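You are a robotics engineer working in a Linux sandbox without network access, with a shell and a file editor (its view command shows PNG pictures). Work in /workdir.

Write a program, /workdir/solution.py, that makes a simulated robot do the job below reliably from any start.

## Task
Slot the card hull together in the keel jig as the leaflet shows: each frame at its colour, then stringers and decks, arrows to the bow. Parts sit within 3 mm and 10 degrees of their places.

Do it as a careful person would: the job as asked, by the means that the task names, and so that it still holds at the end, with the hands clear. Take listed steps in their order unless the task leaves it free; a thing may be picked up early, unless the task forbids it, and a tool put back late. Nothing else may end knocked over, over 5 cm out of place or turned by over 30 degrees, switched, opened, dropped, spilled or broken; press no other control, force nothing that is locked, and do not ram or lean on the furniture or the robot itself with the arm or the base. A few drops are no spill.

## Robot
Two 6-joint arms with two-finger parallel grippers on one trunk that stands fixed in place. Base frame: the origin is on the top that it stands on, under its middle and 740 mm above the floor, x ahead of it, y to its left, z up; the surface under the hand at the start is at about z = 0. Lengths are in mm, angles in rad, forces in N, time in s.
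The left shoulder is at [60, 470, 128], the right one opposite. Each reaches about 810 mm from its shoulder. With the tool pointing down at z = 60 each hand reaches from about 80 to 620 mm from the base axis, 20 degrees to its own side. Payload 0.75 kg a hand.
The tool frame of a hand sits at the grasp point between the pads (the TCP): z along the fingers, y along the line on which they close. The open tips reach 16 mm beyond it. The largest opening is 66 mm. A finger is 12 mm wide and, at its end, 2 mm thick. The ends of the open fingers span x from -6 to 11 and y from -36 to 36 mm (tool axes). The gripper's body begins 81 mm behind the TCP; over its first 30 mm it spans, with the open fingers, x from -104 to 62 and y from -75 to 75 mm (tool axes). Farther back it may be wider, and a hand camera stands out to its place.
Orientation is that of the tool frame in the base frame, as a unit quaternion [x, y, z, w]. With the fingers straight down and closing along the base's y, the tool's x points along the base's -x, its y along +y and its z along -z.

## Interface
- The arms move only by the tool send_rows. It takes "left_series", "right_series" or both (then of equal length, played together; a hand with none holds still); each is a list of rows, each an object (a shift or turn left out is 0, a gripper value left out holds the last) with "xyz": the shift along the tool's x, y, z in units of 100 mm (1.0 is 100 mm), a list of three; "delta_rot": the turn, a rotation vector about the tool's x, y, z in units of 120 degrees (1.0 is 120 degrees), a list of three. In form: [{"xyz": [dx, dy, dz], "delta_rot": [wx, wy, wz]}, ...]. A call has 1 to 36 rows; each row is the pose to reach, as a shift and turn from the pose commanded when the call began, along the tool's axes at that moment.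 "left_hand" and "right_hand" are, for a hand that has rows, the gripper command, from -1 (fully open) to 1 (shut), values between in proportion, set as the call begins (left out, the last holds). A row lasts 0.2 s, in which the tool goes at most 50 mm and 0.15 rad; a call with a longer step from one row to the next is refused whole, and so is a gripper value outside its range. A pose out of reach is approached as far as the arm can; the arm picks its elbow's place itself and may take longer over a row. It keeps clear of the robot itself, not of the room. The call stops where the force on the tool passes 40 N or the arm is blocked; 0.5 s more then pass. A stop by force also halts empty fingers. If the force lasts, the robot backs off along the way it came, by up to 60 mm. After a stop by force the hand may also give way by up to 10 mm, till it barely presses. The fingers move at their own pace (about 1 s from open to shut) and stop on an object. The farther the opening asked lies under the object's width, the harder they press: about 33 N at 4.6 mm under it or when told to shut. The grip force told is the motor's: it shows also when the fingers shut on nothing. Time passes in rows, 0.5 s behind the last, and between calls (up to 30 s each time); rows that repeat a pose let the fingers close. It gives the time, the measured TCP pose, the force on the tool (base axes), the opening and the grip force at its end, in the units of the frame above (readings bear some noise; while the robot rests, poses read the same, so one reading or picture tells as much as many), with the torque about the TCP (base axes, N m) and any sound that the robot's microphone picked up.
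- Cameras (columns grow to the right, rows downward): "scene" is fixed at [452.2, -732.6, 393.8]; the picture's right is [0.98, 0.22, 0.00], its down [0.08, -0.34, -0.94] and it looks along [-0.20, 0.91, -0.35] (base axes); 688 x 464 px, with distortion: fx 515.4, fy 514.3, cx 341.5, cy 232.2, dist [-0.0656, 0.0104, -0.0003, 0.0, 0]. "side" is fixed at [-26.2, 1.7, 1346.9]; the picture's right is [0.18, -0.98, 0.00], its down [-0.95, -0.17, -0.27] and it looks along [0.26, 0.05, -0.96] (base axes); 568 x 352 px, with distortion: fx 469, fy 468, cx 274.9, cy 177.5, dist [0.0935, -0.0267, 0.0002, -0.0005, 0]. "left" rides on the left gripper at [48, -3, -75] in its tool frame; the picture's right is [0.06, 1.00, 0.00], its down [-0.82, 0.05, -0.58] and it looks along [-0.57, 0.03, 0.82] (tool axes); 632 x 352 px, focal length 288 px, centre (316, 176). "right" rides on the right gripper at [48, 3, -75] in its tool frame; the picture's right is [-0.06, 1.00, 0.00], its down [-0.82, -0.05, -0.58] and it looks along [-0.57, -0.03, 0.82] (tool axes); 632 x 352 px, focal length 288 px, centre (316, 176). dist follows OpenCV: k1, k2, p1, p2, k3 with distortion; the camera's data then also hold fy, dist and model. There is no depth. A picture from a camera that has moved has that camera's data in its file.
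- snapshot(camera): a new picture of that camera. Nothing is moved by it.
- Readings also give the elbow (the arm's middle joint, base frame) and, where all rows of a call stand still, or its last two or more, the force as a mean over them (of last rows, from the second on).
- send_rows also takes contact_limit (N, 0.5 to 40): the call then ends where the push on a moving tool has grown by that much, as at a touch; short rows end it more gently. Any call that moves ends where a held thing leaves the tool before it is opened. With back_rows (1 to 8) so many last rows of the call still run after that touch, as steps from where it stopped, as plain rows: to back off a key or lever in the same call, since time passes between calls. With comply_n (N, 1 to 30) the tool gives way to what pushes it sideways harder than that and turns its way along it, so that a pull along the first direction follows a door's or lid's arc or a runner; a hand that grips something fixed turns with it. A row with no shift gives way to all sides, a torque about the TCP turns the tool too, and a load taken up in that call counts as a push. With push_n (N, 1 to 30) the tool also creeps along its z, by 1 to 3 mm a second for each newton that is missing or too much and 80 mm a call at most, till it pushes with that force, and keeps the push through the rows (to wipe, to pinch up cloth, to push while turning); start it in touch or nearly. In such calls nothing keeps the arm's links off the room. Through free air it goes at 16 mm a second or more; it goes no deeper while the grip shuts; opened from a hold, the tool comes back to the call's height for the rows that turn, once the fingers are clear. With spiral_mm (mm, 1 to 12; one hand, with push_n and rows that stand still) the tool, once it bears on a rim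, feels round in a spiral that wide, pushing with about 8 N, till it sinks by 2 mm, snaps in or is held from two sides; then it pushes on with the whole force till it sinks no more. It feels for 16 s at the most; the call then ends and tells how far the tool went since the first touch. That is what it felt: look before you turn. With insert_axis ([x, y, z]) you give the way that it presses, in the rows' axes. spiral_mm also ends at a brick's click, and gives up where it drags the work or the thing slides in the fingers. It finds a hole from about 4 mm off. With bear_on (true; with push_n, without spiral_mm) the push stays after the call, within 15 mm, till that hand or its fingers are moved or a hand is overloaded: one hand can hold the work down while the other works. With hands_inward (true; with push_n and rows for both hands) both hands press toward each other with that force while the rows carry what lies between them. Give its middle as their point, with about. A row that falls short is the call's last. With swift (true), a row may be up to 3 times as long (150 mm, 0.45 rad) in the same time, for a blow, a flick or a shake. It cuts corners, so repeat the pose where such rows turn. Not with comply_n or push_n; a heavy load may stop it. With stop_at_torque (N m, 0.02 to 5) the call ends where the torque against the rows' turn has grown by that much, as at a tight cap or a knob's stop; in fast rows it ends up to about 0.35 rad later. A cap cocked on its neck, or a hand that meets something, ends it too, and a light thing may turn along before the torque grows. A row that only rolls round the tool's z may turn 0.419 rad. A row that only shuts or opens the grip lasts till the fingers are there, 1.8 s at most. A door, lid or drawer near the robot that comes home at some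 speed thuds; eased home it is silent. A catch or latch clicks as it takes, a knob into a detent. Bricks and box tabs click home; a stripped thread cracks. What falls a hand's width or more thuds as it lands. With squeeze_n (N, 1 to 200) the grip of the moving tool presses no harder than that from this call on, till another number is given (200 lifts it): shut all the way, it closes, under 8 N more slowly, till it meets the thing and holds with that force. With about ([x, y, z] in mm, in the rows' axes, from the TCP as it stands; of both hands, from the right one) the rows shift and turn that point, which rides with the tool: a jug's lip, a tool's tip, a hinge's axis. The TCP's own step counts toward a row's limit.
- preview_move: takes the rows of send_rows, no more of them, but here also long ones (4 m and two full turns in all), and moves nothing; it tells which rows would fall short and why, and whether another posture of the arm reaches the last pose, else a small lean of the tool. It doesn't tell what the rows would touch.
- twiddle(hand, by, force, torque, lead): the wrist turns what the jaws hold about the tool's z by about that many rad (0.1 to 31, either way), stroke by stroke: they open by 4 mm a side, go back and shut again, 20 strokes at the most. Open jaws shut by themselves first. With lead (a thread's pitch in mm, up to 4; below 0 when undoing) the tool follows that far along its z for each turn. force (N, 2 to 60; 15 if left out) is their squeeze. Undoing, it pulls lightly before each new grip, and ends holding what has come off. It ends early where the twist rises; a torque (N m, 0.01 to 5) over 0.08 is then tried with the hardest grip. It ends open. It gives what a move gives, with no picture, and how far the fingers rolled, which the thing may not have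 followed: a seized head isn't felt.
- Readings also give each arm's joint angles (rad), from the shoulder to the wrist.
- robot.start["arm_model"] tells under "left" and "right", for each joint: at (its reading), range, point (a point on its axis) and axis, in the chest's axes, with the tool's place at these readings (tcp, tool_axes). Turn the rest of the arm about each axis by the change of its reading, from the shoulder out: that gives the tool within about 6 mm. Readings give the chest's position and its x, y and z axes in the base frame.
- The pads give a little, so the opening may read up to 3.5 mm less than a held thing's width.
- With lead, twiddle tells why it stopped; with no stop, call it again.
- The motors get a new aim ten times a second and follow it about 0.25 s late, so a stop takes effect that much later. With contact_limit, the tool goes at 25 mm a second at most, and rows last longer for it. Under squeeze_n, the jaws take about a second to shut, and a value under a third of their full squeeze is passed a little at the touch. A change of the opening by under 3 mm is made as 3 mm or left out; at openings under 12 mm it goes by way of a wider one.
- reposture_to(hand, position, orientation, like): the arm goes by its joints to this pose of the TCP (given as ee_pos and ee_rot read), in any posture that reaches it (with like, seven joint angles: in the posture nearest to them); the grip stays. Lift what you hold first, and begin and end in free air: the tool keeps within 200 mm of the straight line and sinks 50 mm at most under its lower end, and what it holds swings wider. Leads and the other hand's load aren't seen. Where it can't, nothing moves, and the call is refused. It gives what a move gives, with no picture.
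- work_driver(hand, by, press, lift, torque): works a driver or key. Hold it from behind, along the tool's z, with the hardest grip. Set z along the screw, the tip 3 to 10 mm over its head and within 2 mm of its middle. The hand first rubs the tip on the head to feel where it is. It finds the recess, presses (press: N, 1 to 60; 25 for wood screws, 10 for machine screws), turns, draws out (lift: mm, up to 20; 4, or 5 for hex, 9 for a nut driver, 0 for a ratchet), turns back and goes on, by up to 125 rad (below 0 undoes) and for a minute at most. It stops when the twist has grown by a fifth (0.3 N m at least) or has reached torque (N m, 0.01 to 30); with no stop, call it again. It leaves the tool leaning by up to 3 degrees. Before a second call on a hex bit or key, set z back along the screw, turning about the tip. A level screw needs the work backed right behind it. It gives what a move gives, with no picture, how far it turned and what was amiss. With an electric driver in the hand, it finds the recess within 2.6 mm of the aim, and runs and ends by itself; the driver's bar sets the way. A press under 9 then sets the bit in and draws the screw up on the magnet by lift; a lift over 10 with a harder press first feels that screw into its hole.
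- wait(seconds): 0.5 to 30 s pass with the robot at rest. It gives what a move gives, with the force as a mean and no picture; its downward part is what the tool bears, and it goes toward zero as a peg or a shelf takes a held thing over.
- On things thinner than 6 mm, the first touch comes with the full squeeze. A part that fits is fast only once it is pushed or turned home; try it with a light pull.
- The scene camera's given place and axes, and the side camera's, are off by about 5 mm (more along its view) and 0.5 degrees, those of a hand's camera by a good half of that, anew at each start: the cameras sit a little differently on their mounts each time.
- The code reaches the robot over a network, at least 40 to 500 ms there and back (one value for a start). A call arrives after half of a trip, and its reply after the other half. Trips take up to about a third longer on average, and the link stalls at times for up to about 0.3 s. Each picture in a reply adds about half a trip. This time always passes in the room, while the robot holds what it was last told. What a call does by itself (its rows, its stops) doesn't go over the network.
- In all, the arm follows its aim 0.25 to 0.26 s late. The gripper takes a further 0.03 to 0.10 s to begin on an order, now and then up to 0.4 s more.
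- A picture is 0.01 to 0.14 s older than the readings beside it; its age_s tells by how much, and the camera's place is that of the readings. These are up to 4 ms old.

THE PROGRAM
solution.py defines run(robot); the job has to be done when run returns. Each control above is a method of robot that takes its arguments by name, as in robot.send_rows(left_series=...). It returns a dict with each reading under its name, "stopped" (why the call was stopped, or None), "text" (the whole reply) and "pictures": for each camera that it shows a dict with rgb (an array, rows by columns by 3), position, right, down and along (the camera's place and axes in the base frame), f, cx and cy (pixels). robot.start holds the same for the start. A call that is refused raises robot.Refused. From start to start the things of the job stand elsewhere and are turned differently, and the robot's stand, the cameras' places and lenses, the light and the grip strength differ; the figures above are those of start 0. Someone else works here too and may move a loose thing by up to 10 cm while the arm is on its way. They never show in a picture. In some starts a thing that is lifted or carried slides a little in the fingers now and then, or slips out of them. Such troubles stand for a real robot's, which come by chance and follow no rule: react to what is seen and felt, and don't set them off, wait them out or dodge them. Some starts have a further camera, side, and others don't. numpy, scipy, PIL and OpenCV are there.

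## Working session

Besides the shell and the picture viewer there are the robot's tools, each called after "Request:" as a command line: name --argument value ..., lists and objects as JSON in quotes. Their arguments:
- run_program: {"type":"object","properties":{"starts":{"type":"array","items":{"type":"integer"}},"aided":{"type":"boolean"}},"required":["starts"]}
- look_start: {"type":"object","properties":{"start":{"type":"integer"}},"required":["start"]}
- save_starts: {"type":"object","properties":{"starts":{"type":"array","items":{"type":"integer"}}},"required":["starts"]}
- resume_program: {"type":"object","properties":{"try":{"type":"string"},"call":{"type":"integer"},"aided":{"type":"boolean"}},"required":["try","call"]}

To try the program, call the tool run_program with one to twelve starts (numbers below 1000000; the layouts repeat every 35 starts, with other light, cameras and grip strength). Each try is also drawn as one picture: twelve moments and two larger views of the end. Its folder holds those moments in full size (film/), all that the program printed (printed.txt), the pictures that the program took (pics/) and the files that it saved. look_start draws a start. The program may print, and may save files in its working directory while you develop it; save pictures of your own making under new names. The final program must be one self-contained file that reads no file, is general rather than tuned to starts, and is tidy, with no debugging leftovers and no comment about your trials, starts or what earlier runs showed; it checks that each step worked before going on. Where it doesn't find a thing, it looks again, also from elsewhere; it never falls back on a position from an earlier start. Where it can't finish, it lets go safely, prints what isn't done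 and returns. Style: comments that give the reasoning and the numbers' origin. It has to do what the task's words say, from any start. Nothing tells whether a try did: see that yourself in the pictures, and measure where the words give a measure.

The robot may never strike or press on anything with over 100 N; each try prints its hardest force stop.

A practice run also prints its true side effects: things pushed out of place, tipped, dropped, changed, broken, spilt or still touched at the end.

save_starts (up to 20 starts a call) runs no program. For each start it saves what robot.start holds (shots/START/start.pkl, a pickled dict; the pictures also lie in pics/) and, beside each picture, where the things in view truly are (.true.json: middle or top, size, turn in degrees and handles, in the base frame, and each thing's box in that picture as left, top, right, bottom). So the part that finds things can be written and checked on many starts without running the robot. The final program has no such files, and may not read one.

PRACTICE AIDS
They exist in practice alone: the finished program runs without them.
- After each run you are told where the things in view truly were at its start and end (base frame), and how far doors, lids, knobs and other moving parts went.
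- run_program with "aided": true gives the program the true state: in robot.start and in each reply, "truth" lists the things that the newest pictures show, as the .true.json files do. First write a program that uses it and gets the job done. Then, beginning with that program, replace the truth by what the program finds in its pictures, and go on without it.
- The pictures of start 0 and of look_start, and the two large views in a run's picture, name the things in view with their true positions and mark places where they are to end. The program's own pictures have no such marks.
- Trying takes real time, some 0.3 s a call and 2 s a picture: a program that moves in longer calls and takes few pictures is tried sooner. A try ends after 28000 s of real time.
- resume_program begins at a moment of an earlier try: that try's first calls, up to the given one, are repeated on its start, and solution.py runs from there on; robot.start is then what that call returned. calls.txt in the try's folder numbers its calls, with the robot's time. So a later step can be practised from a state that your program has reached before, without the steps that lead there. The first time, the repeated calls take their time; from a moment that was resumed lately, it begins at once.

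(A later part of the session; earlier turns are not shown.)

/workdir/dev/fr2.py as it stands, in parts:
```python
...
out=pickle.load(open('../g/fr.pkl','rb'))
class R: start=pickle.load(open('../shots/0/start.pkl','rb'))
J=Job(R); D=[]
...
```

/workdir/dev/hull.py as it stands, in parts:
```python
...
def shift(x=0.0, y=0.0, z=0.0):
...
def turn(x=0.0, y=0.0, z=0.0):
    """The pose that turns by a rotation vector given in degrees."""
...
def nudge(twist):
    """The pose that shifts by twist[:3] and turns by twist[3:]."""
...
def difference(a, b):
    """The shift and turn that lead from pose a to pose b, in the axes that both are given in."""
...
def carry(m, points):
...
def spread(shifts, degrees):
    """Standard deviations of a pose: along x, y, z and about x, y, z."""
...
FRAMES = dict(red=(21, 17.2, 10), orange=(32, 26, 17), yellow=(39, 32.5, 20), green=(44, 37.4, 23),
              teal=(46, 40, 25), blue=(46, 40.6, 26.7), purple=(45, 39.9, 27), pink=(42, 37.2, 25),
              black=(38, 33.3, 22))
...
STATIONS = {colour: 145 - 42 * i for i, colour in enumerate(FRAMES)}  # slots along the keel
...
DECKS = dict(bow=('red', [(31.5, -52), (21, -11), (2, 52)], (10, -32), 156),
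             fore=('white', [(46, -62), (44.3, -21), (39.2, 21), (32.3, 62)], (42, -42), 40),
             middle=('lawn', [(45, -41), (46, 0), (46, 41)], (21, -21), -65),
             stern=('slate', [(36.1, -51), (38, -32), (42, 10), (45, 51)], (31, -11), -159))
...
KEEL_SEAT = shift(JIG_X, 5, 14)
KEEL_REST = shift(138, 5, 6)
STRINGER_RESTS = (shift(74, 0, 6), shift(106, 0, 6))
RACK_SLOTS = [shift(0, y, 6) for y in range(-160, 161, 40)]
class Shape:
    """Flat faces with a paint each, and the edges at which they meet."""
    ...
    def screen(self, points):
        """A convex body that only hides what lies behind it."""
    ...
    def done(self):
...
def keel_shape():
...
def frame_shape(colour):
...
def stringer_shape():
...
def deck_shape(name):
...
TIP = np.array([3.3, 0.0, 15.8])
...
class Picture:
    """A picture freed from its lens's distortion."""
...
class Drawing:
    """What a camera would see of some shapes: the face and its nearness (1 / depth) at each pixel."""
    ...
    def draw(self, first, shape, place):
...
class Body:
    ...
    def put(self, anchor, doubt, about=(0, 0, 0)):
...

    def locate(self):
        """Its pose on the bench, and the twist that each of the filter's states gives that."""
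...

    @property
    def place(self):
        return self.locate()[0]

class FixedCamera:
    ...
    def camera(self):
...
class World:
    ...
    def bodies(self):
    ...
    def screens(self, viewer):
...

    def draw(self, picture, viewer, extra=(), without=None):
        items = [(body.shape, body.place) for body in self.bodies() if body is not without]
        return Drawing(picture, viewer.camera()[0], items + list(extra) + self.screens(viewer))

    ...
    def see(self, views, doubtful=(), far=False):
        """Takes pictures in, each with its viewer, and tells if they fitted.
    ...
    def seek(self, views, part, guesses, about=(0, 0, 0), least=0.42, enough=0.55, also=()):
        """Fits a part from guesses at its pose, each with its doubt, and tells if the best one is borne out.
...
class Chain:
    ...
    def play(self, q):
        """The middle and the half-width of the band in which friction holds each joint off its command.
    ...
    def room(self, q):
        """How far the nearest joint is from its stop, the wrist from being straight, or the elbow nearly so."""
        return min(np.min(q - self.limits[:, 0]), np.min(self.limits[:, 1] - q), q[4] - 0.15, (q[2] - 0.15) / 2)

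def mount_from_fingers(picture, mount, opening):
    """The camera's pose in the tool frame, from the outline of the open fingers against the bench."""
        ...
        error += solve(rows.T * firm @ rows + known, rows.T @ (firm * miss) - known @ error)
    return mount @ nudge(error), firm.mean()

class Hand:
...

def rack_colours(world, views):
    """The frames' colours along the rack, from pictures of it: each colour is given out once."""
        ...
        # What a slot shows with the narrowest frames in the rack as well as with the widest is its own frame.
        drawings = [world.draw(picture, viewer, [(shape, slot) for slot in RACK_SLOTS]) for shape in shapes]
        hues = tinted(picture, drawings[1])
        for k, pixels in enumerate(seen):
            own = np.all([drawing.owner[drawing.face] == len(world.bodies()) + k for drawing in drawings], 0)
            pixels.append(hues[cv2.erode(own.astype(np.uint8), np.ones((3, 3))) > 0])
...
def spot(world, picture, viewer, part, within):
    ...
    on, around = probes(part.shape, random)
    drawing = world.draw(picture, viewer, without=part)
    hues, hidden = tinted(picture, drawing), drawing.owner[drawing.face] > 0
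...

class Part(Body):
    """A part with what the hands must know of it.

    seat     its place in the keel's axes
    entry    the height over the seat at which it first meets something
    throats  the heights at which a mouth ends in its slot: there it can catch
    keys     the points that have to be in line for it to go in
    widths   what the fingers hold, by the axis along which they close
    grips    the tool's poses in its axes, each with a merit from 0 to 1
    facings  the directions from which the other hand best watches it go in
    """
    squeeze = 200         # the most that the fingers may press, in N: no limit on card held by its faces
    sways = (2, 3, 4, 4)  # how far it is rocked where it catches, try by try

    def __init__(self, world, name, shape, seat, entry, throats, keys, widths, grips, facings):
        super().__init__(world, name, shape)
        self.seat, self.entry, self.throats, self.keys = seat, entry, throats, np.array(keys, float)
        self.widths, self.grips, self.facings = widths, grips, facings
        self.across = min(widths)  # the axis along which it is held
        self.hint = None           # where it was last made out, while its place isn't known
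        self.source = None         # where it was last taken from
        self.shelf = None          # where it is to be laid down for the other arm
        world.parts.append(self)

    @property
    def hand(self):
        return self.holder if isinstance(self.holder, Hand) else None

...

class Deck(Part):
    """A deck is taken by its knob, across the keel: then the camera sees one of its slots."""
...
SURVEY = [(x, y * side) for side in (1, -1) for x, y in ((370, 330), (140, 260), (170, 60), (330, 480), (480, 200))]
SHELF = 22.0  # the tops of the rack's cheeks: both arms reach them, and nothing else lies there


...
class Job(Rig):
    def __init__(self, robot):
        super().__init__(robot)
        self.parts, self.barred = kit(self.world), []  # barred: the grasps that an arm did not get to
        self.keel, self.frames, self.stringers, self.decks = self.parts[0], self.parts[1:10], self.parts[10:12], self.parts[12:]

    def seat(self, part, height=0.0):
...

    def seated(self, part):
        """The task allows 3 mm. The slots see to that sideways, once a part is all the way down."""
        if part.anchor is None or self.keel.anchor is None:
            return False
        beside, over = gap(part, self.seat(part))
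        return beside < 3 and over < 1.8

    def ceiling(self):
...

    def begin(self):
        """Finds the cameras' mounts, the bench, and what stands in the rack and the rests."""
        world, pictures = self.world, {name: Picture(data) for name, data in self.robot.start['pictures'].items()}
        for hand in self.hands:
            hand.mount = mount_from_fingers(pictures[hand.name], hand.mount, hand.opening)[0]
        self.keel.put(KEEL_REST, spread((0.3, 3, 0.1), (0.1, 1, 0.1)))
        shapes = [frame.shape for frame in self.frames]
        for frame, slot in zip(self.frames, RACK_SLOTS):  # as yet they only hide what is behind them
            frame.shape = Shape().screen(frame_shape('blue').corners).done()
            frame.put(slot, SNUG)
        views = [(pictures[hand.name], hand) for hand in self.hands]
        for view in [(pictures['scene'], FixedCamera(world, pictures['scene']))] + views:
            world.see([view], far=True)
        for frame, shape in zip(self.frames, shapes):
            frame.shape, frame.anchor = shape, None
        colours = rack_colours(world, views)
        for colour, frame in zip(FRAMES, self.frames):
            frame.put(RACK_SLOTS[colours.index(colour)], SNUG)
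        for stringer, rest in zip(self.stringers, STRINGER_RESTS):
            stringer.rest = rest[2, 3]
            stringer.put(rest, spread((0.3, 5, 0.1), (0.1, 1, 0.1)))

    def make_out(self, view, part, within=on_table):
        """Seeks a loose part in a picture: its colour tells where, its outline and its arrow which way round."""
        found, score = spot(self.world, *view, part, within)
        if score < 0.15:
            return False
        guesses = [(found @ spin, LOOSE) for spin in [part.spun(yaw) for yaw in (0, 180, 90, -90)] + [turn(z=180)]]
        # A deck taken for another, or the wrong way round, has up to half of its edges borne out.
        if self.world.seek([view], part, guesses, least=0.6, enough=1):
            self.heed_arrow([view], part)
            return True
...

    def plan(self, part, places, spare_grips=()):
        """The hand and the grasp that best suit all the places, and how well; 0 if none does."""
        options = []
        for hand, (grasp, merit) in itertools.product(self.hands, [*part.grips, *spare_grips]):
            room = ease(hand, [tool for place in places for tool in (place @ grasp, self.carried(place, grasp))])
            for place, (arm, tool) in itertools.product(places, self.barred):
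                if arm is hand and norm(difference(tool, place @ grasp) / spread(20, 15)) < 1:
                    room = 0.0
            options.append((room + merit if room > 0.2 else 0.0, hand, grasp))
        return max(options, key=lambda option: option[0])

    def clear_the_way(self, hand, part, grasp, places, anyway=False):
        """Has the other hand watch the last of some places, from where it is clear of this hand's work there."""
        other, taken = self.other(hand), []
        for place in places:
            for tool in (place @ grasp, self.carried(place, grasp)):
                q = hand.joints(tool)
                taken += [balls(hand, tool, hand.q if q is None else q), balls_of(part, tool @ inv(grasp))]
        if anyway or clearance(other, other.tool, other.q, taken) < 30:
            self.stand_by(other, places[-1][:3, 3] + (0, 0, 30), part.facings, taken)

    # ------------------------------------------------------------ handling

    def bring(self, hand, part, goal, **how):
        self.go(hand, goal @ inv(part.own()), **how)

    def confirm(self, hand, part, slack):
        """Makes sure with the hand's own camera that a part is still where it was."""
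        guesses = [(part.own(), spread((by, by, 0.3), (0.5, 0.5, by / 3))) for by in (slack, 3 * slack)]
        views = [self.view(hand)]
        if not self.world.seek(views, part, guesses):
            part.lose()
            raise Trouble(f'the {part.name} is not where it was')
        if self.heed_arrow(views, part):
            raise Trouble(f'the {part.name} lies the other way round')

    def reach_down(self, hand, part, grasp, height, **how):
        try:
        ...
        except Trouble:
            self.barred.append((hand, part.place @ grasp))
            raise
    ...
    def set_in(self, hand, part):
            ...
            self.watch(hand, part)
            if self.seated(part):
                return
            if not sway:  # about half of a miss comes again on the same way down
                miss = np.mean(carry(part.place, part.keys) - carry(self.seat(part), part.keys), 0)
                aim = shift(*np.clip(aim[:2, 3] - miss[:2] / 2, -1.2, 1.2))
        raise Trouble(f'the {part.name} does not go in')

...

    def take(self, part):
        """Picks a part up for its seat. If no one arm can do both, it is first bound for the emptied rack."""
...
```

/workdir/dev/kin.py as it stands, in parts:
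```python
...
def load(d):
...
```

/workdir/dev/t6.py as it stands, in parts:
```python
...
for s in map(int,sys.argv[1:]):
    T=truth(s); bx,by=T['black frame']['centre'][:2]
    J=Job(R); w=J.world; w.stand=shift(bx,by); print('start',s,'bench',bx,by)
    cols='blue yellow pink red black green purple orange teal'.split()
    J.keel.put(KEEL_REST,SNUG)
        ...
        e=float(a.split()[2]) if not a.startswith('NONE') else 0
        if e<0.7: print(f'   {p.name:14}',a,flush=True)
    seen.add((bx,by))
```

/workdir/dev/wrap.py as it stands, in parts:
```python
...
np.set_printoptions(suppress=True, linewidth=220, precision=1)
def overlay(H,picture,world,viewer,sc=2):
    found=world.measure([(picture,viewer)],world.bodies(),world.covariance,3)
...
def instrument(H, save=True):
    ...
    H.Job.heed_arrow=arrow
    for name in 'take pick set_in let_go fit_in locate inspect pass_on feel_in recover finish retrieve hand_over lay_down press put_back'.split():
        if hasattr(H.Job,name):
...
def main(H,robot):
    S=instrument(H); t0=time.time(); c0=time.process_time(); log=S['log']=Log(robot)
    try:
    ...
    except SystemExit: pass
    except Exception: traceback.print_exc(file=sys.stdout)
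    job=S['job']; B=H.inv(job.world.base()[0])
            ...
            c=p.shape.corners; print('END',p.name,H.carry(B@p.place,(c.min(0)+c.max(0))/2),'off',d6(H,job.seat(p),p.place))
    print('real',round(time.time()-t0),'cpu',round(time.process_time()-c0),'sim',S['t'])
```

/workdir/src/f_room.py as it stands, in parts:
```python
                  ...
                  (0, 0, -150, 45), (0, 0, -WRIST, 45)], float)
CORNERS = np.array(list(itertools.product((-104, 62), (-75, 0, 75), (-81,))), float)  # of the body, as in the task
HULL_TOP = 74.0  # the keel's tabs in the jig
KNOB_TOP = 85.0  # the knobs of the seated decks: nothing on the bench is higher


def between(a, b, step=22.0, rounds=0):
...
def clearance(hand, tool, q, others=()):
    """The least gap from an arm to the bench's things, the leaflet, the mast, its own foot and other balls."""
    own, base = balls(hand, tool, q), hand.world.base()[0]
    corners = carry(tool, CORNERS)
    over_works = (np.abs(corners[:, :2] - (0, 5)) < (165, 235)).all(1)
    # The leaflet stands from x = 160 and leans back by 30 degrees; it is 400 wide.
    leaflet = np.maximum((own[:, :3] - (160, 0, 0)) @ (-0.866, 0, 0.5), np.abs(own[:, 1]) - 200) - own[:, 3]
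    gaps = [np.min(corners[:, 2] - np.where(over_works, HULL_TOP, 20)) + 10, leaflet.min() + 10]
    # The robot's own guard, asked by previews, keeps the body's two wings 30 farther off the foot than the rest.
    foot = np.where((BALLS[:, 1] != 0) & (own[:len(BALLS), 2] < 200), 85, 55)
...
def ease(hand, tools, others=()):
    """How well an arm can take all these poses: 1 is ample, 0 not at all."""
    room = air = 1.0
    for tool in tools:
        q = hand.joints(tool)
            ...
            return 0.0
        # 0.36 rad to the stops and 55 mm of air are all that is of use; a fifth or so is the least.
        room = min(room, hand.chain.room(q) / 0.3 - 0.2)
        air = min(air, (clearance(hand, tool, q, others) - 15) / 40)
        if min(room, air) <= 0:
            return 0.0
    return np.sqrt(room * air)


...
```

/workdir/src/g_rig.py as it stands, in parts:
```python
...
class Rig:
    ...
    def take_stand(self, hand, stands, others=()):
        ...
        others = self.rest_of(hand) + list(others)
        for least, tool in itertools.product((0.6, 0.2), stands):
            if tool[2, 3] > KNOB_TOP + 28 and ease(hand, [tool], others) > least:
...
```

View /workdir/v/a.png

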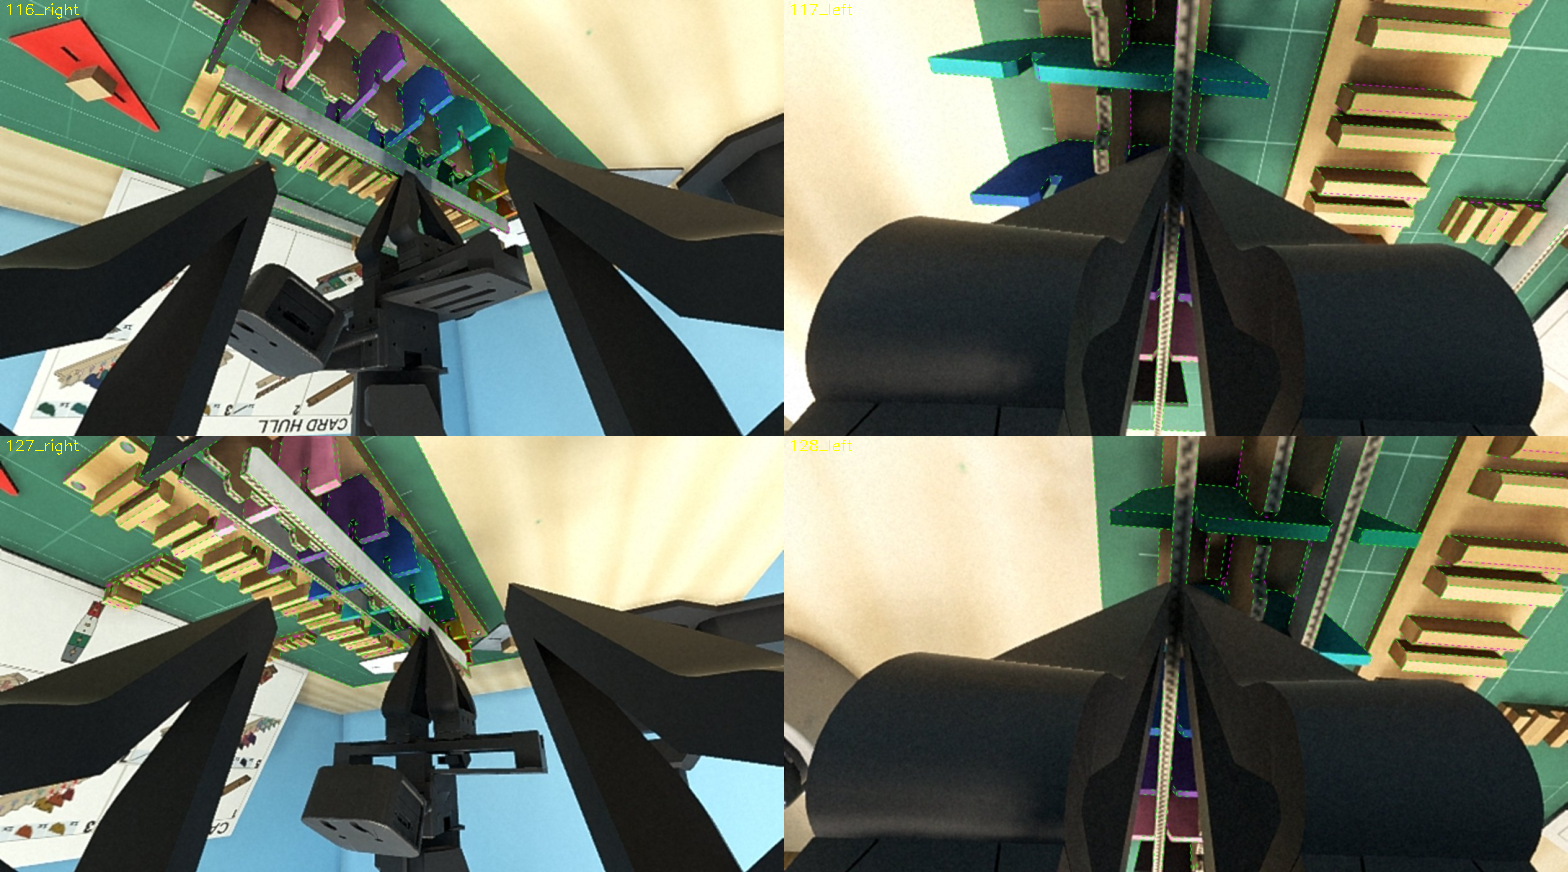

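```bash
cd /workdir && cp -r src src_013 && python3 - <<'E'
import re
def sub(f,a,b):
    s=open(f).read(); assert s.count(a)==1,(f,a,s.count(a)); open(f,'w').write(s.replace(a,b))
# ---- room
f='src/f_room.py'
sub(f,"CORNERS = np.array(list(itertools.product((-104, 62), (-75, 0, 75), (-81,))), float)  # of the body, as in the task",
"BODY = np.array(list(itertools.product((-104, -20, 62), (-75, 0, 75), (-81,))), float)  # its underside, as in the task")
sub(f,"KNOB_TOP = 85.0  # the knobs of the seated decks: nothing on the bench is higher\n",
"KNOB_TOP = 85.0  # the knobs of the seated decks: nothing on the bench is higher\nWALL = 558.0     # the wall along the bench's left end, where the table meets it in the pictures\n")
sub(f,'''    """The least gap from an arm to the bench's things, the leaflet, the mast, its own foot and other balls."""
    own, base = balls(hand, tool, q), hand.world.base()[0]
    corners = carry(tool, CORNERS)
    over_works = (np.abs(corners[:, :2] - (0, 5)) < (165, 235)).all(1)
''','''    """The least gap from an arm to the bench's things, the wall, the mast, its own foot and other balls."""
    own, base, body = balls(hand, tool, q), hand.world.base()[0], carry(tool, BODY)
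    # The hull with 25 to spare all round. Elsewhere the hands only come low over cheeks, 24 high at most.
    over_hull = (np.abs(body[:, :2] - KEEL_SEAT[:2, 3]) < (71, 235)).all(1)
''')
sub(f,"    gaps = [np.min(corners[:, 2] - np.where(over_works, HULL_TOP, 20)) + 10, leaflet.min() + 10]\n",
"    gaps = [np.min(body[:, 2] - np.where(over_hull, HULL_TOP, 24)) + 10, leaflet.min() + 10,\n            np.min(WALL - own[:, 1] - own[:, 3])]\n")
sub(f,'''    room = air = 1.0
    for tool in tools:''','''    room = air = bend = 1.0
    for tool in tools:''')
sub(f,'''        # 0.36 rad to the stops and 55 mm of air are all that is of use; a fifth or so is the least.
''','''        # 0.36 rad to the stops and 55 mm of air are all that is of use; a fifth or so is the least.
''')
sub(f,'''        if min(room, air) <= 0:
            return 0.0
    return np.sqrt(room * air)
''','''        # The straighter the elbow, the more force its friction reads as: under 0.8 rad, up to the 40 N stop.
        bend = min(bend, (q[2] - 0.3) / 0.6)
        if min(room, air, bend) < 0.05:
            return 0.0
    return np.sqrt(room * air) * bend**2
''')
f='src/e_hand.py'
sub(f,'''        """How far the nearest joint is from its stop, the wrist from being straight, or the elbow nearly so."""
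        return min(np.min(q - self.limits[:, 0]), np.min(self.limits[:, 1] - q), q[4] - 0.15, (q[2] - 0.15) / 2)''',
'''        """How far the nearest joint is from its stop, or the wrist or the elbow from being nearly straight."""
        return min(np.min(q - self.limits[:, 0]), np.min(self.limits[:, 1] - q), q[4] - 0.15, q[2] - 0.15)''')
f='src/g_rig.py'
sub(f,"itertools.product((0.6, 0.2), stands)","itertools.product((0.75, 0.4, 0.15), stands)")
# ---- parts
f='src/i_parts.py'
s=open(f).read()
a=s.index('class Part(Body)'); b=s.index('    @property\n    def hand')
s=s[:a]+'''class Part(Body):
    """A part with what the hands must know of it.

    seat     its place in the keel's axes
    entry    the height over the seat at which it first meets something
    throats  the heights at which a mouth ends in its slot: there it can catch
    keys     the points that have to be in line for it to go in
    widths   what the fingers hold, by the axis along which they close
    grips    the tool's poses in its axes, each with a merit from 0 to 1
    """
    squeeze = 200         # the most that the fingers may press, in N: no limit on card held by its faces
    sways = (2, 3, 4, 4)  # how far it is rocked where it catches, try by try
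    leeway = 3.0          # how far it may be beside its seat: the task's measure, which the slots see to
    facings = (90, -90)   # the directions from which the other hand best watches it go in
    spare_grips = ()      # those that are only good for moving it to a shelf

    def __init__(self, world, name, shape, seat, entry, throats, keys, widths, grips):
        super().__init__(world, name, shape)
        self.seat, self.entry, self.throats, self.keys = seat, entry, throats, np.array(keys, float)
        self.widths, self.grips = widths, grips
        self.across = min(widths)  # the axis along which it is held
        self.hint = None           # where it was last made out, while its place isn't known
        self.source = None         # where it was last taken from
        self.shelf = None          # where it is to be set down for the other arm
        world.parts.append(self)

'''+s[b:]
a=s.index('class Deck(Part)')
s=s[:a]+'''    def shelves(self):
        """The places where one arm can set it down for the other."""
        return []


def grips(points, facings, leans, best_lean):
    return [(grip(np.array(point, float), facing, lean), 1 - abs(lean - best_lean) / 100 - abs(point[1]) / 400)
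            for point in points for facing in facings for lean in leans]


class Keel(Part):
    """The keel is taken between two slots, and low down, so that it can't swing."""
    facings = (45, -45)

    def __init__(self, world):
        super().__init__(world, 'keel', keel_shape(), np.eye(4), 18, [13.5], [(0, -205, 0), (0, 174, 0)], {0: 4},
                         grips([(0, y, 32) for y in range(-86, 125, 42)], (90, -90), range(0, 31, 10), 0))


class Frame(Part):
    """A frame is taken 10 deep and beside its middle, where the tips don't meet the keel and its tabs."""

    def __init__(self, world, colour):
        super().__init__(world, colour + ' frame', frame_shape(colour), shift(0, STATIONS[colour], 2), 50, [42, 22],
                         [(0, 0, 0), (0, 0, 24)], {1: 4}, grips([(-13, 0, 40)], (0,), range(15, 36, 5), 20))

    def shelves(self):
        """The rack's empty slots."""
        taken = [part.place[:2, 3] for part in self.world.parts if part.anchor is not None]
        return [slot for slot in RACK_SLOTS if norm(taken - slot[:2, 3], axis=1).min() > 30]


class Stringer(Part):
    """A stringer is taken between two frames."""
    # Lengthwise only the end frames stop it, 2.5 off its seat, and they turn away if it pushes them.
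    # So it has to be set by eye, and is started afresh rather than rocked.
    leeway = 1.8
    sways = (0, 0, 0, 1.5, 0, 0, 2)
    facings = (30, -30)

    def __init__(self, world, name, x):
        super().__init__(world, name + ' stringer', stringer_shape(), shift(x, -44, 36), 16, [12],
                         [(0, -140, 0), (0, 140, 0)], {0: 4},
                         grips([(0, y, 8) for y in range(-84, 85, 42)], (90, -90), range(0, 31, 10), 0))


class Deck(Part):
    """A deck is taken by its knob, across the keel: then the camera sees one of its slots."""
    # That squeezes it in its own plane, where it bears some 20 N but buckles under the full 33.
    squeeze = 14
    # The tabs have no lead across the keel, and a deck that rubs on them drags the hull along in the
    # jig's play. So a fresh start does more than rocking, and that has to be wide.
    sways = (0, 0, 0, 5, 0, 0, 6)

    def __init__(self, world, name):
        _, _, slots, y = DECKS[name]
        knob, leans = [(0, np.mean(slots), 8.5)], range(-30, 31, 10)
        super().__init__(world, name + ' deck', deck_shape(name), shift(0, y, 52), 8, [8], [(0, s, 0) for s in slots],
                         {0: 24, 1: 18}, grips(knob, (90, -90), leans, 0))
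        # Close to an arm's foot the gripper may only have room the other way round.
        self.spare_grips = [(grasp, merit - 0.5) for grasp, merit in grips(knob, (0, 180), leans, 0)]

    def shelves(self):
        """The tops of the emptied rack's cheeks, 22 high, straight ahead of the robot."""
        ahead = carry(self.world.base()[0], (350, 0, 0))[1]
        return [shift(0, y, 22) @ turn(z=yaw) for y in (ahead, ahead + 40, ahead - 40) if abs(y) < 130
                for yaw in (0, 180, 90, -90)]
'''
open(f,'w').write(s)
# ---- job
f='src/j_job.py'
sub(f,"SHELF = 22.0  # the tops of the rack's cheeks: both arms reach them, and nothing else lies there\n","")
sub(f,'''        self.parts, self.barred = kit(self.world), []  # barred: the grasps that an arm did not get to
        self.keel, self.frames, self.stringers, self.decks = self.parts[0], self.parts[1:10], self.parts[10:12], self.parts[12:]
''','''        self.keel = Keel(self.world)
        self.frames = [Frame(self.world, colour) for colour in FRAMES]
        self.stringers = [Stringer(self.world, 'far', 22), Stringer(self.world, 'near', -22)]
        self.decks = [Deck(self.world, name) for name in DECKS]
        self.parts = self.world.parts  # in the leaflet's order
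        self.failures = []             # the poses of the tool at which an arm did not get on
''')
sub(f,'''    def seated(self, part):
        """The task allows 3 mm. The slots see to that sideways, once a part is all the way down."""
        if part.anchor is None or self.keel.anchor is None:
            return False
        beside, over = gap(part, self.seat(part))
        return beside < 3 and over < 1.8
''','''    def seated(self, part, margin=0.0):
        """A part that has caught stands at least 4 too high; the pictures tell heights to about 0.5."""
        if part.anchor is None or self.keel.anchor is None:
            return False
        beside, over = gap(part, self.seat(part))
        return beside < part.leeway - margin and over < 1.8
''')
s=open(f).read()
a=s.index('    def begin(self):'); b=s.index('    def make_out(')
s=s[:a]+'''    def begin(self):
        """Finds the cameras' mounts, the bench, and what stands in the rack and the rests."""
        world, pictures = self.world, {name: Picture(data) for name, data in self.robot.start['pictures'].items()}
        for hand in self.hands:
            hand.mount = mount_from_fingers(pictures[hand.name], hand.mount, hand.opening)
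        self.keel.put(KEEL_REST, spread((0.3, 3, 0.1), (0.1, 1, 0.1)))
        shapes = [frame.shape for frame in self.frames]
        for frame, slot in zip(self.frames, RACK_SLOTS):  # as yet they only hide what is behind them
            frame.shape = Shape().screen(frame_shape('blue').corners).done()
            frame.put(slot, SNUG)
        world.see([(pictures['scene'], FixedCamera(world, pictures['scene']))], far=True)
        views = [(pictures[hand.name], hand) for hand in self.hands]
        for height in (200, 280, None):
            colours = all([world.see([view], far=True) for view in views]) and rack_colours(world, views, self.frames)
            if colours or not height:
                break
            for hand in self.hands:
                self.stand_by(hand, np.array([0, 80 * hand.side, height - 120]), [-45 * hand.side])
            views = [self.view(hand) for hand in self.hands]
        for frame, shape in zip(self.frames, shapes):
            frame.shape, frame.anchor = shape, None
        if not colours:
            raise Trouble('the cameras do not make out the rack')
        for colour, frame in zip(FRAMES, self.frames):
            frame.put(RACK_SLOTS[colours.index(colour)], SNUG)
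        for stringer, rest in zip(self.stringers, STRINGER_RESTS):
            stringer.put(rest, spread((0.3, 5, 0.1), (0.1, 1, 0.1)))
        for part in [self.keel] + self.frames + self.stringers:
            part.rest = part.place[2, 3]

'''+s[b:]
a=s.index('    def plan(self'); b=s.index('    # ------------------------------------------------------------ handling')
s=s[:a]+'''    def plan(self, part, places, spare_grips=()):
        """The hand and the grasp that best suit all the places, and how well: 2 at best, 0 if none does."""
        options = []
        for hand, (grasp, merit) in itertools.product(self.hands, [*part.grips, *spare_grips]):
            room = ease(hand, [tool for place in places for tool in (place @ grasp, self.carried(place, grasp))])
            merit = room + merit if room else 0.0
            for place, (arm, tool) in itertools.product(places, self.failures):
                if arm is hand and norm(difference(tool, place @ grasp) / spread(20, 15)) < 1:
                    merit /= 2
            options.append((merit, hand, grasp))
        return max(options, key=lambda option: option[0])

    def choose(self, part):
        """The hand and the grasp for a part, and the shelf if it is clearly better to hand it over."""
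        merit, *choice = *self.plan(part, [part.place, self.seat(part)]), None
        for shelf in part.shelves() if merit < 1.55 else ():
            first, hand, grasp = self.plan(part, [part.place, shelf], part.spare_grips)
            both = min(first, self.plan(part, [shelf, self.seat(part)])[0]) if 0.85 * first > merit else 0
            if 0.85 * both > merit:
                merit, choice = 0.85 * both, (hand, grasp, shelf)
        if not merit:
            raise Trouble(f'no arm reaches the {part.name} and its place')
        return choice

    def clear_the_way(self, hand, part, grasp, places, anyway=False):
        """Has the other hand watch the last of some places, from where it is clear of this hand's work there."""
        other, taken = self.other(hand), []
        for place in places:
            for tool in (place @ grasp, self.carried(place, grasp)):
                q = hand.joints(tool)
                taken += [balls(hand, tool, hand.q if q is None else q), balls_of(part, tool @ inv(grasp))]
        if anyway or clearance(other, other.tool, other.q, taken) < 30:
            # Only its ends tell where a long part is lengthwise, so the nearer one must show well.
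            end = max(carry(places[-1], part.keys), key=lambda point: point[1] * other.side)
            self.stand_by(other, (places[-1][:3, 3] + end) / 2 + (0, 0, 30), part.facings, taken)

'''+s[b:]
a=s.index('    def take(self, part):')
s=s[:a]+'''    def set_down(self, hand, part, place):
        """Sets a part down on a flat place or in a rest. Their cheeks are 18 high at most and guide it."""
        self.bring(hand, part, raised(place, 23), step=12)
        attempt_to(self.watch, hand, part)
        self.bring(hand, part, raised(place, 20), step=4)
        self.bring(hand, part, raised(place, -1.5), step=4, free=False)
        if gap(part, place)[1] > 4:
            raise Trouble(f'the {part.name} does not come to rest')
        part.rest = place[2, 3]
        self.let_go(hand, part)

    def fit_in(self, part):
        """Takes a part from wherever it is to its seat, or as far as a shelf."""
        if part.hand is None:
            if part.anchor is None or (part in self.decks and part.holder is None):
                self.locate(part)
            hand, grasp, part.shelf = self.choose(part)
            self.clear_the_way(hand, part, grasp, [part.place, self.bound_for(part)])
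            self.pick(hand, part, grasp)
        hand, grasp, goal = part.hand, inv(part.own()), self.bound_for(part)
        self.travel(hand, self.carried(goal, grasp))
        self.clear_the_way(hand, part, grasp, [goal], anyway=True)
        self.watch(hand, part)
        if part.shelf is None:
            self.set_in(hand, part)
            self.let_go(hand, part, None if part is self.keel else self.keel)
        else:
            self.set_down(hand, part, goal)

    def bound_for(self, part):
        return self.seat(part) if part.shelf is None else part.shelf

    def recover(self, part):
        """Notes if the part is lost, and takes the hands up."""
        if part.hand and not self.holds(part.hand, part):
            part.lose()
        for hand in self.hands:
            if part.holder is not hand and hand.opening < part.width + 8:
                self.jaws(hand, part.width + 12)
            self.rise(hand)

    def put_back(self, part):
        """Sets a part that is still held down where it was taken from."""
        hand, grasp = part.hand, inv(part.own())
        self.failures.append((hand, self.bound_for(part) @ grasp))
        self.rise(hand)
        attempt_to(self.clear_the_way, hand, part, grasp, [part.place, part.source], True)
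        self.travel(hand, self.carried(part.source, grasp))
        self.set_down(hand, part, part.source)

    def see_to(self, part):
        """Goes on till a part is in its seat. After two failures with one grasp it is taken anew."""
        failed = False
        for _ in range(10):
            if part.hand is None and self.seated(part):
                return
            again, failed = failed and part.hand, not attempt_to(self.fit_in, part)
            if failed:
                attempt_to(self.recover, part)
                if again and part.hand and not attempt_to(self.put_back, part):
                    attempt_to(self.recover, part)
        if part.hand or not self.seated(part):
            raise Trouble(f'the {part.name} cannot be put in its place')

    def review(self, parts):
        """Looks over some parts from both ends of the hull, as setting in one may have pushed another."""
        for hand in self.hands:
            self.stand_by(hand, carry(self.keel.place, (0, 100 * hand.side - 30, 60)), [-30 * hand.side])
        views = [self.view(hand) for hand in self.hands]
        self.world.see(views)
        for part in parts:
            if not self.world.seek(views, part, [(part.own(), spread(slack, slack)) for slack in (1.5, 4)]):
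                print(f'The {part.name} does not show well in the hull.')

    def build(self):
        self.begin()
        self.see_to(self.keel)
        for stage in (self.frames, self.stringers, self.decks):
            for _ in range(4):
                for part in stage:
                    self.see_to(part)
                attempt_to(self.review, stage)
                if all(map(self.seated, stage)):
                    break

    def finish(self):
        """Empties and clears the hands, whatever came before, and tells how the job stands."""
        for part, _ in itertools.product(self.parts, range(3)):
            if part.hand:
                attempt_to(self.put_back, part)
        for step, hand in itertools.product((self.rise, self.withdraw), self.hands):
            if all(part.hand is not hand for part in self.parts):  # the fingers open on the way
                attempt_to(step, hand)
        missing = [part.name for part in self.parts if part.hand or not self.seated(part)]
        print(f'Not in place: {", ".join(missing)}.' if missing else 'The hull is built.')


def attempt_to(step, *arguments):
    """Tells if a step worked, and prints why if it didn't."""
    try:
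        step(*arguments)
    except Trouble as trouble:
        print(f'A step failed: {trouble}.')
        return False
    return True


def run(robot):
    job = Job(robot)
    attempt_to(job.build)
    job.finish()
'''
open(f,'w').write(s)
sub(f,"            self.barred.append((hand, part.place @ grasp))","            self.failures.append((hand, part.place @ grasp))")
sub(f,'''            if self.seated(part):
                return
            if not sway:''','''            if self.seated(part, margin=0.6):
                return
            if not sway:''')
sub(f,"        raise Trouble(f'the {part.name} does not go in')","        if not self.seated(part):\n            raise Trouble(f'the {part.name} does not go in')")
sub('src/e_hand.py',"    return mount @ nudge(error), firm.mean()","    return mount @ nudge(error)")
f='src/h_find.py'
sub(f,"def rack_colours(world, views):","def rack_colours(world, views, frames):")
sub(f,'''        drawings = [world.draw(picture, viewer, [(shape, slot) for slot in RACK_SLOTS]) for shape in shapes]
''','''        drawings = [world.draw(picture, viewer, [(shape, slot) for slot in RACK_SLOTS], frames) for shape in shapes]
''')
sub(f,"drawing.owner[drawing.face] == len(world.bodies()) + k for drawing in drawings","drawing.owner[drawing.face] == k for drawing in drawings")
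sub(f,"drawing = world.draw(picture, viewer, without=part)","drawing = world.draw(picture, viewer, without=[part])")
f='src/d_world.py'
sub(f,'''    def draw(self, picture, viewer, extra=(), without=None):
        items = [(body.shape, body.place) for body in self.bodies() if body is not without]
        return Drawing(picture, viewer.camera()[0], items + list(extra) + self.screens(viewer))''',
'''    def draw(self, picture, viewer, extra=(), without=()):
        items = [(body.shape, body.place) for body in self.bodies() if body not in without]
        return Drawing(picture, viewer.camera()[0], list(extra) + items + self.screens(viewer))''')
# ---- wrapper: log to a file
f='dev/wrap.py'
sub(f,"def overlay(","""import builtins
def print(*a,file=None,flush=False,**k):
    if LOG[0] is None: return builtins.print(*a,**k)
    builtins.print(*a,file=LOG[0],flush=True,**k)
LOG=[None]
def overlay(""")
sub(f,"    S=instrument(H); t0=time.time()","    LOG[0]=open('log.txt','w'); S=instrument(H); t0=time.time()")
sub(f,"'take pick set_in","'review set_down pick set_in")
sub(f,"traceback.print_exc(file=sys.stdout)","traceback.print_exc(file=sys.stdout); traceback.print_exc(file=LOG[0])")
sub(f,"    print('real',","    builtins.print('real',")
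E
./build.sh; cat > dev/t9.py <<'E'
# planning only: best elbow per part in the layouts
from hull import *; import pickle,time,sys; from truths import truth
np.set_printoptions(suppress=True,linewidth=220,precision=1)
class R: start=pickle.load(open('../shots/0/start.pkl','rb'))
seen=set()
for s in map(int,sys.argv[1:]):
    T=truth(s); bx,by=T['black frame']['centre'][:2]
    J=Job(R); w=J.world; w.stand=shift(bx,by); print('start',s,'bench',bx,by)
    cols='blue yellow pink red black green purple orange teal'.split()
    J.keel.put(KEEL_REST,SNUG)
    for c,f in zip(FRAMES,J.frames): f.put(RACK_SLOTS[cols.index(c)],SNUG)
    for f,r in zip(J.stringers,STRINGER_RESTS): f.put(r,SNUG)
    for d in J.decks: t=T[d.name]; d.put(shift(t['centre'][0]-bx,t['centre'][1]-by)@turn(z=t['yaw']+90),SNUG)
    for p in J.parts:
        if (bx,by) in seen and p not in J.decks: p.put(KEEL_SEAT@p.seat,SNUG); continue
        out=[]; t0=time.time(); bad=0
        for k in range(4):
            try: h,g,p.shelf=J.choose(p)
            except Trouble: out.append('NONE'); bad=1; break
            goal=J.bound_for(p); tools=[t for a in (p.place,goal) for t in(a@g,J.carried(a,g))]; el=min(h.joints(t)[2] for t in tools); e=ease(h,tools)
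            out.append(f'{h.name[0]} ease {ease(h,tools):.2f} y {carry(g,TIP)[1]:.0f} across {np.abs(g[:3,1]).argmax()} lean {np.degrees(np.arccos(-g[2,2])):.0f} elbow {el:.2f}'+('' if p.shelf is None else f' -> {p.shelf[1,3]:.0f}'))
            bad|=el<0.85 or e<0.3 or p.shelf is not None
            p.put(goal,SNUG)
            if p.shelf is None: break
        if bad: print(f'   {p.name:14}',' | '.join(out),f'{time.time()-t0:.1f}s',flush=True)
    seen.add((bx,by))
E
cd dev; (python3 t9.py $(seq 0 2 34) > /tmp/a.txt &) ; python3 t9.py $(seq 1 2 33) > /tmp/b.txt; sleep 8; cat /tmp/a.txt; grep -v "frame\|keel\|stringer" /tmp/b.txt
```

```text
start 0 bench 385.0 70.0
   keel           l ease 0.38 y 124 across 0 lean 0 elbow 0.85 0.2s
   yellow frame   r ease 0.62 y 0 across 1 lean 30 elbow 0.85 -> -40 | l ease 0.97 y 0 across 1 lean 20 elbow 1.12 0.2s
   black frame    l ease 0.86 y 0 across 1 lean 25 elbow 0.93 -> -80 | r ease 0.97 y 0 across 1 lean 20 elbow 0.99 0.6s
   bow deck       r ease 0.72 y -11 across 0 lean 10 elbow 0.86 -> -70 | l ease 0.72 y -11 across 0 lean 10 elbow 0.86 2.1s
start 2 bench 385.0 20.0
   red frame      l ease 0.72 y 0 across 1 lean 25 elbow 0.85 0.0s
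   yellow frame   r ease 0.97 y 0 across 1 lean 20 elbow 1.06 -> -40 | l ease 0.72 y 0 across 1 lean 25 elbow 0.85 0.2s
   purple frame   l ease 0.72 y 0 across 1 lean 25 elbow 0.85 -> -40 | r ease 0.97 y 0 across 1 lean 20 elbow 1.06 0.4s
   black frame    r ease 0.72 y 0 across 1 lean 25 elbow 0.85 0.0s
   bow deck       r ease 0.72 y -11 across 0 lean 10 elbow 0.86 -> -20 | l ease 0.72 y -11 across 0 lean 10 elbow 0.86 2.1s
   stern deck     l ease 0.60 y 10 across 0 lean 10 elbow 1.05 -> 20 | r ease 0.73 y 10 across 0 lean 20 elbow 0.93 3.4s
start 4 bench 385.0 20.0
   bow deck       r ease 0.72 y -11 across 0 lean 10 elbow 0.86 -> -20 | l ease 0.72 y -11 across 0 lean 10 elbow 0.86 1.8s
start 6 bench 335.0 20.0
   yellow frame   r ease 0.97 y 0 across 1 lean 20 elbow 1.21 -> -40 | l ease 0.97 y 0 across 1 lean 20 elbow 0.94 0.2s
   purple frame   l ease 0.97 y 0 across 1 lean 20 elbow 0.94 -> -40 | r ease 0.97 y 0 across 1 lean 20 elbow 1.21 0.3s
   bow deck       r ease 1.00 y -11 across 0 lean 0 elbow 0.90 -> -20 | l ease 1.00 y -11 across 0 lean 0 elbow 0.90 1.5s
   stern deck     l ease 0.39 y 10 across 0 lean 10 elbow 1.19 -> -20 | r ease 0.96 y 10 across 0 lean 10 elbow 1.02 2.0s
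start 8 bench 385.0 20.0
   bow deck       r ease 0.72 y -11 across 0 lean 10 elbow 0.86 -> -20 | l ease 0.72 y -11 across 0 lean 10 elbow 0.86 1.8s
   stern deck     l ease 0.52 y 10 across 0 lean 0 elbow 0.78 -> 20 | r ease 0.73 y 10 across 0 lean 20 elbow 0.93 3.6s
start 10 bench 335.0 20.0
   bow deck       r ease 0.81 y -11 across 0 lean 0 elbow 0.95 -> -20 | l ease 0.96 y -11 across 0 lean 10 elbow 1.02 1.8s
   stern deck     l ease 0.37 y 10 across 0 lean 30 elbow 1.45 -> -20 | r ease 1.00 y 10 across 0 lean 0 elbow 0.94 1.6s
start 12 bench 335.0 120.0
   black frame    l ease 0.68 y 0 across 1 lean 20 elbow 0.80 0.0s
   bow deck       r ease 0.96 y -11 across 0 lean 10 elbow 1.15 -> -120 | l ease 0.96 y -11 across 0 lean 10 elbow 1.02 1.2s
start 14 bench 335.0 20.0
   bow deck       r ease 1.00 y -11 across 0 lean 0 elbow 0.90 -> -20 | l ease 1.00 y -11 across 0 lean 0 elbow 0.90 1.8s
   stern deck     l ease 0.39 y 10 across 0 lean 10 elbow 1.19 -> -20 | r ease 0.96 y 10 across 0 lean 10 elbow 1.02 1.5s
start 16 bench 335.0 20.0
   bow deck       r ease 1.00 y -11 across 0 lean 0 elbow 0.90 -> -20 | l ease 1.00 y -11 across 0 lean 0 elbow 0.90 1.8s
start 18 bench 335.0 20.0
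   bow deck       r ease 0.91 y -11 across 0 lean 0 elbow 0.87 -> -20 | l ease 1.00 y -11 across 0 lean 0 elbow 0.90 2.1s
   stern deck     NONE 1.7s
start 20 bench 335.0 20.0
   bow deck       r ease 1.00 y -11 across 0 lean 0 elbow 0.90 -> -20 | l ease 1.00 y -11 across 0 lean 0 elbow 0.90 1.7s
   stern deck     l ease 0.39 y 10 across 1 lean 10 elbow 0.94 -> -20 | r ease 1.00 y 10 across 0 lean 0 elbow 0.94 1.3s
start 22 bench 385.0 70.0
   bow deck       r ease 0.72 y -11 across 0 lean 10 elbow 0.82 -> -70 | l ease 0.72 y -11 across 0 lean 10 elbow 0.86 2.0s
start 24 bench 335.0 20.0
   bow deck       r ease 1.00 y -11 across 0 lean 0 elbow 0.90 -> -20 | l ease 1.00 y -11 across 0 lean 0 elbow 0.90 1.8s
start 26 bench 335.0 120.0
   bow deck       r ease 1.00 y -11 across 0 lean 0 elbow 0.90 -> -120 | l ease 1.00 y -11 across 0 lean 0 elbow 0.90 1.4s
   middle deck    r ease 1.00 y 0 across 0 lean 10 elbow 1.13 -> -120 | l ease 0.88 y 0 across 0 lean 0 elbow 0.86 1.3s
start 28 bench 335.0 120.0
   bow deck       r ease 0.96 y -11 across 0 lean 10 elbow 1.15 -> -120 | l ease 0.96 y -11 across 0 lean 10 elbow 1.02 1.0s
   middle deck    r ease 0.96 y 0 across 0 lean 10 elbow 1.09 -> -120 | l ease 0.88 y 0 across 0 lean 0 elbow 0.86 1.0s
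start 30 bench 335.0 70.0
   yellow frame   r ease 0.83 y 0 across 1 lean 20 elbow 0.85 -> -40 | l ease 0.97 y 0 across 1 lean 20 elbow 1.26 0.2s
   black frame    l ease 0.97 y 0 across 1 lean 20 elbow 1.01 -> -80 | r ease 0.97 y 0 across 1 lean 20 elbow 1.15 0.4s
   bow deck       r ease 0.99 y -11 across 0 lean 0 elbow 0.90 -> -70 | l ease 1.00 y -11 across 0 lean 0 elbow 0.90 2.0s
   stern deck     l ease 0.81 y 10 across 0 lean 0 elbow 0.94 -> -70 | l ease 0.96 y 10 across 0 lean 10 elbow 0.95 1.7s
start 32 bench 335.0 20.0
   bow deck       r ease 1.00 y -11 across 0 lean 0 elbow 0.90 -> -20 | l ease 1.00 y -11 across 0 lean 0 elbow 0.90 2.0s
   stern deck     NONE 1.7s
start 34 bench 385.0 70.0
   bow deck       r ease 0.72 y -11 across 0 lean 10 elbow 0.98 -> -70 | l ease 0.75 y -11 across 0 lean 20 elbow 1.05 3.8s
start 1 bench 385.0 70.0
   bow deck       r ease 0.72 y -11 across 0 lean 10 elbow 0.86 -> -70 | l ease 0.72 y -11 across 0 lean 10 elbow 0.86 2.1s
   stern deck     l ease 0.81 y 10 across 0 lean 0 elbow 0.93 -> -30 | l ease 0.65 y 10 across 0 lean 10 elbow 0.85 3.9s
start 3 bench 335.0 20.0
   bow deck       r ease 1.00 y -11 across 0 lean 0 elbow 0.90 -> -20 | l ease 1.00 y -11 across 0 lean 0 elbow 0.90 1.8s
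start 5 bench 335.0 70.0
   bow deck       r ease 0.91 y -11 across 0 lean 0 elbow 0.87 -> -70 | l ease 1.00 y -11 across 0 lean 0 elbow 0.90 2.2s
   stern deck     l ease 0.39 y 10 across 1 lean 10 elbow 1.08 -> -70 | l ease 0.96 y 10 across 0 lean 10 elbow 0.95 1.8s
start 7 bench 385.0 70.0
   bow deck       r ease 0.75 y -11 across 0 lean 20 elbow 1.05 -> -70 | l ease 0.96 y -11 across 0 lean 10 elbow 0.93 2.0s
   stern deck     l ease 0.36 y 10 across 0 lean 0 elbow 0.93 -> -30 | l ease 0.65 y 10 across 0 lean 10 elbow 0.85 4.1s
start 9 bench 335.0 20.0
   bow deck       r ease 0.91 y -11 across 0 lean 0 elbow 0.87 -> -20 | l ease 1.00 y -11 across 0 lean 0 elbow 0.90 2.0s
   stern deck     NONE 1.2s
start 11 bench 385.0 120.0
   bow deck       r ease 0.75 y -11 across 0 lean 10 elbow 0.82 -> -120 | l ease 0.96 y -11 across 0 lean 10 elbow 0.93 1.2s
start 13 bench 335.0 70.0
   bow deck       r ease 0.91 y -11 across 0 lean 0 elbow 0.87 -> -70 | l ease 1.00 y -11 across 0 lean 0 elbow 0.90 2.2s
start 15 bench 385.0 70.0
   bow deck       r ease 0.72 y -11 across 0 lean 10 elbow 0.86 -> -70 | l ease 0.72 y -11 across 0 lean 10 elbow 0.86 2.2s
   stern deck     l ease 0.65 y 10 across 0 lean 10 elbow 0.83 -> -70 | r ease 0.94 y 10 across 0 lean 10 elbow 0.93 1.8s
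start 17 bench 335.0 20.0
   bow deck       r ease 0.96 y -11 across 0 lean 10 elbow 1.15 -> -20 | l ease 0.96 y -11 across 0 lean 10 elbow 1.02 1.8s
   stern deck     l ease 0.75 y 10 across 0 lean 20 elbow 1.26 -> -20 | r ease 1.00 y 10 across 0 lean 0 elbow 0.94 1.5s
start 19 bench 385.0 20.0
   bow deck       r ease 0.72 y -11 across 0 lean 10 elbow 0.86 -> -20 | l ease 0.72 y -11 across 0 lean 10 elbow 0.86 1.9s
start 21 bench 385.0 20.0
   bow deck       r ease 0.72 y -11 across 0 lean 10 elbow 0.86 -> -20 | l ease 0.72 y -11 across 0 lean 10 elbow 0.86 1.7s
   stern deck     l ease 0.38 y 10 across 0 lean 20 elbow 1.10 -> -20 | r ease 0.96 y 10 across 0 lean 10 elbow 0.93 1.2s
start 23 bench 385.0 70.0
   bow deck       r ease 0.75 y -11 across 0 lean 20 elbow 1.05 -> -70 | l ease 0.96 y -11 across 0 lean 10 elbow 0.93 2.0s
start 25 bench 385.0 20.0
   bow deck       r ease 0.72 y -11 across 0 lean 10 elbow 0.86 -> -20 | l ease 0.72 y -11 across 0 lean 10 elbow 0.86 1.5s
   stern deck     l ease 0.65 y 10 across 0 lean 10 elbow 0.83 -> -20 | r ease 0.96 y 10 across 0 lean 10 elbow 0.93 2.7s
start 27 bench 385.0 20.0
   bow deck       r ease 0.85 y -11 across 0 lean 10 elbow 0.93 -> -20 | l ease 0.75 y -11 across 0 lean 20 elbow 1.05 3.7s
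start 29 bench 385.0 20.0
   bow deck       r ease 0.72 y -11 across 0 lean 10 elbow 0.86 -> -20 | l ease 0.72 y -11 across 0 lean 10 elbow 0.86 2.2s
   stern deck     NONE 1.5s
start 31 bench 385.0 70.0
   bow deck       r ease 0.72 y -11 across 0 lean 10 elbow 0.82 -> -70 | l ease 0.72 y -11 across 0 lean 10 elbow 0.86 2.1s
   stern deck     l ease 0.91 y 10 across 0 lean 0 elbow 0.93 -> -30 | l ease 0.65 y 10 across 0 lean 10 elbow 0.85 4.4s
start 33 bench 335.0 20.0
   bow deck       r ease 0.91 y -11 across 0 lean 0 elbow 0.87 -> -20 | l ease 1.00 y -11 across 0 lean 0 elbow 0.90 1.8s
   stern deck     l ease 0.61 y 10 across 0 lean 0 elbow 1.08 -> 20 | r ease 0.84 y 10 across 0 lean 10 elbow 0.93 1.3s
```

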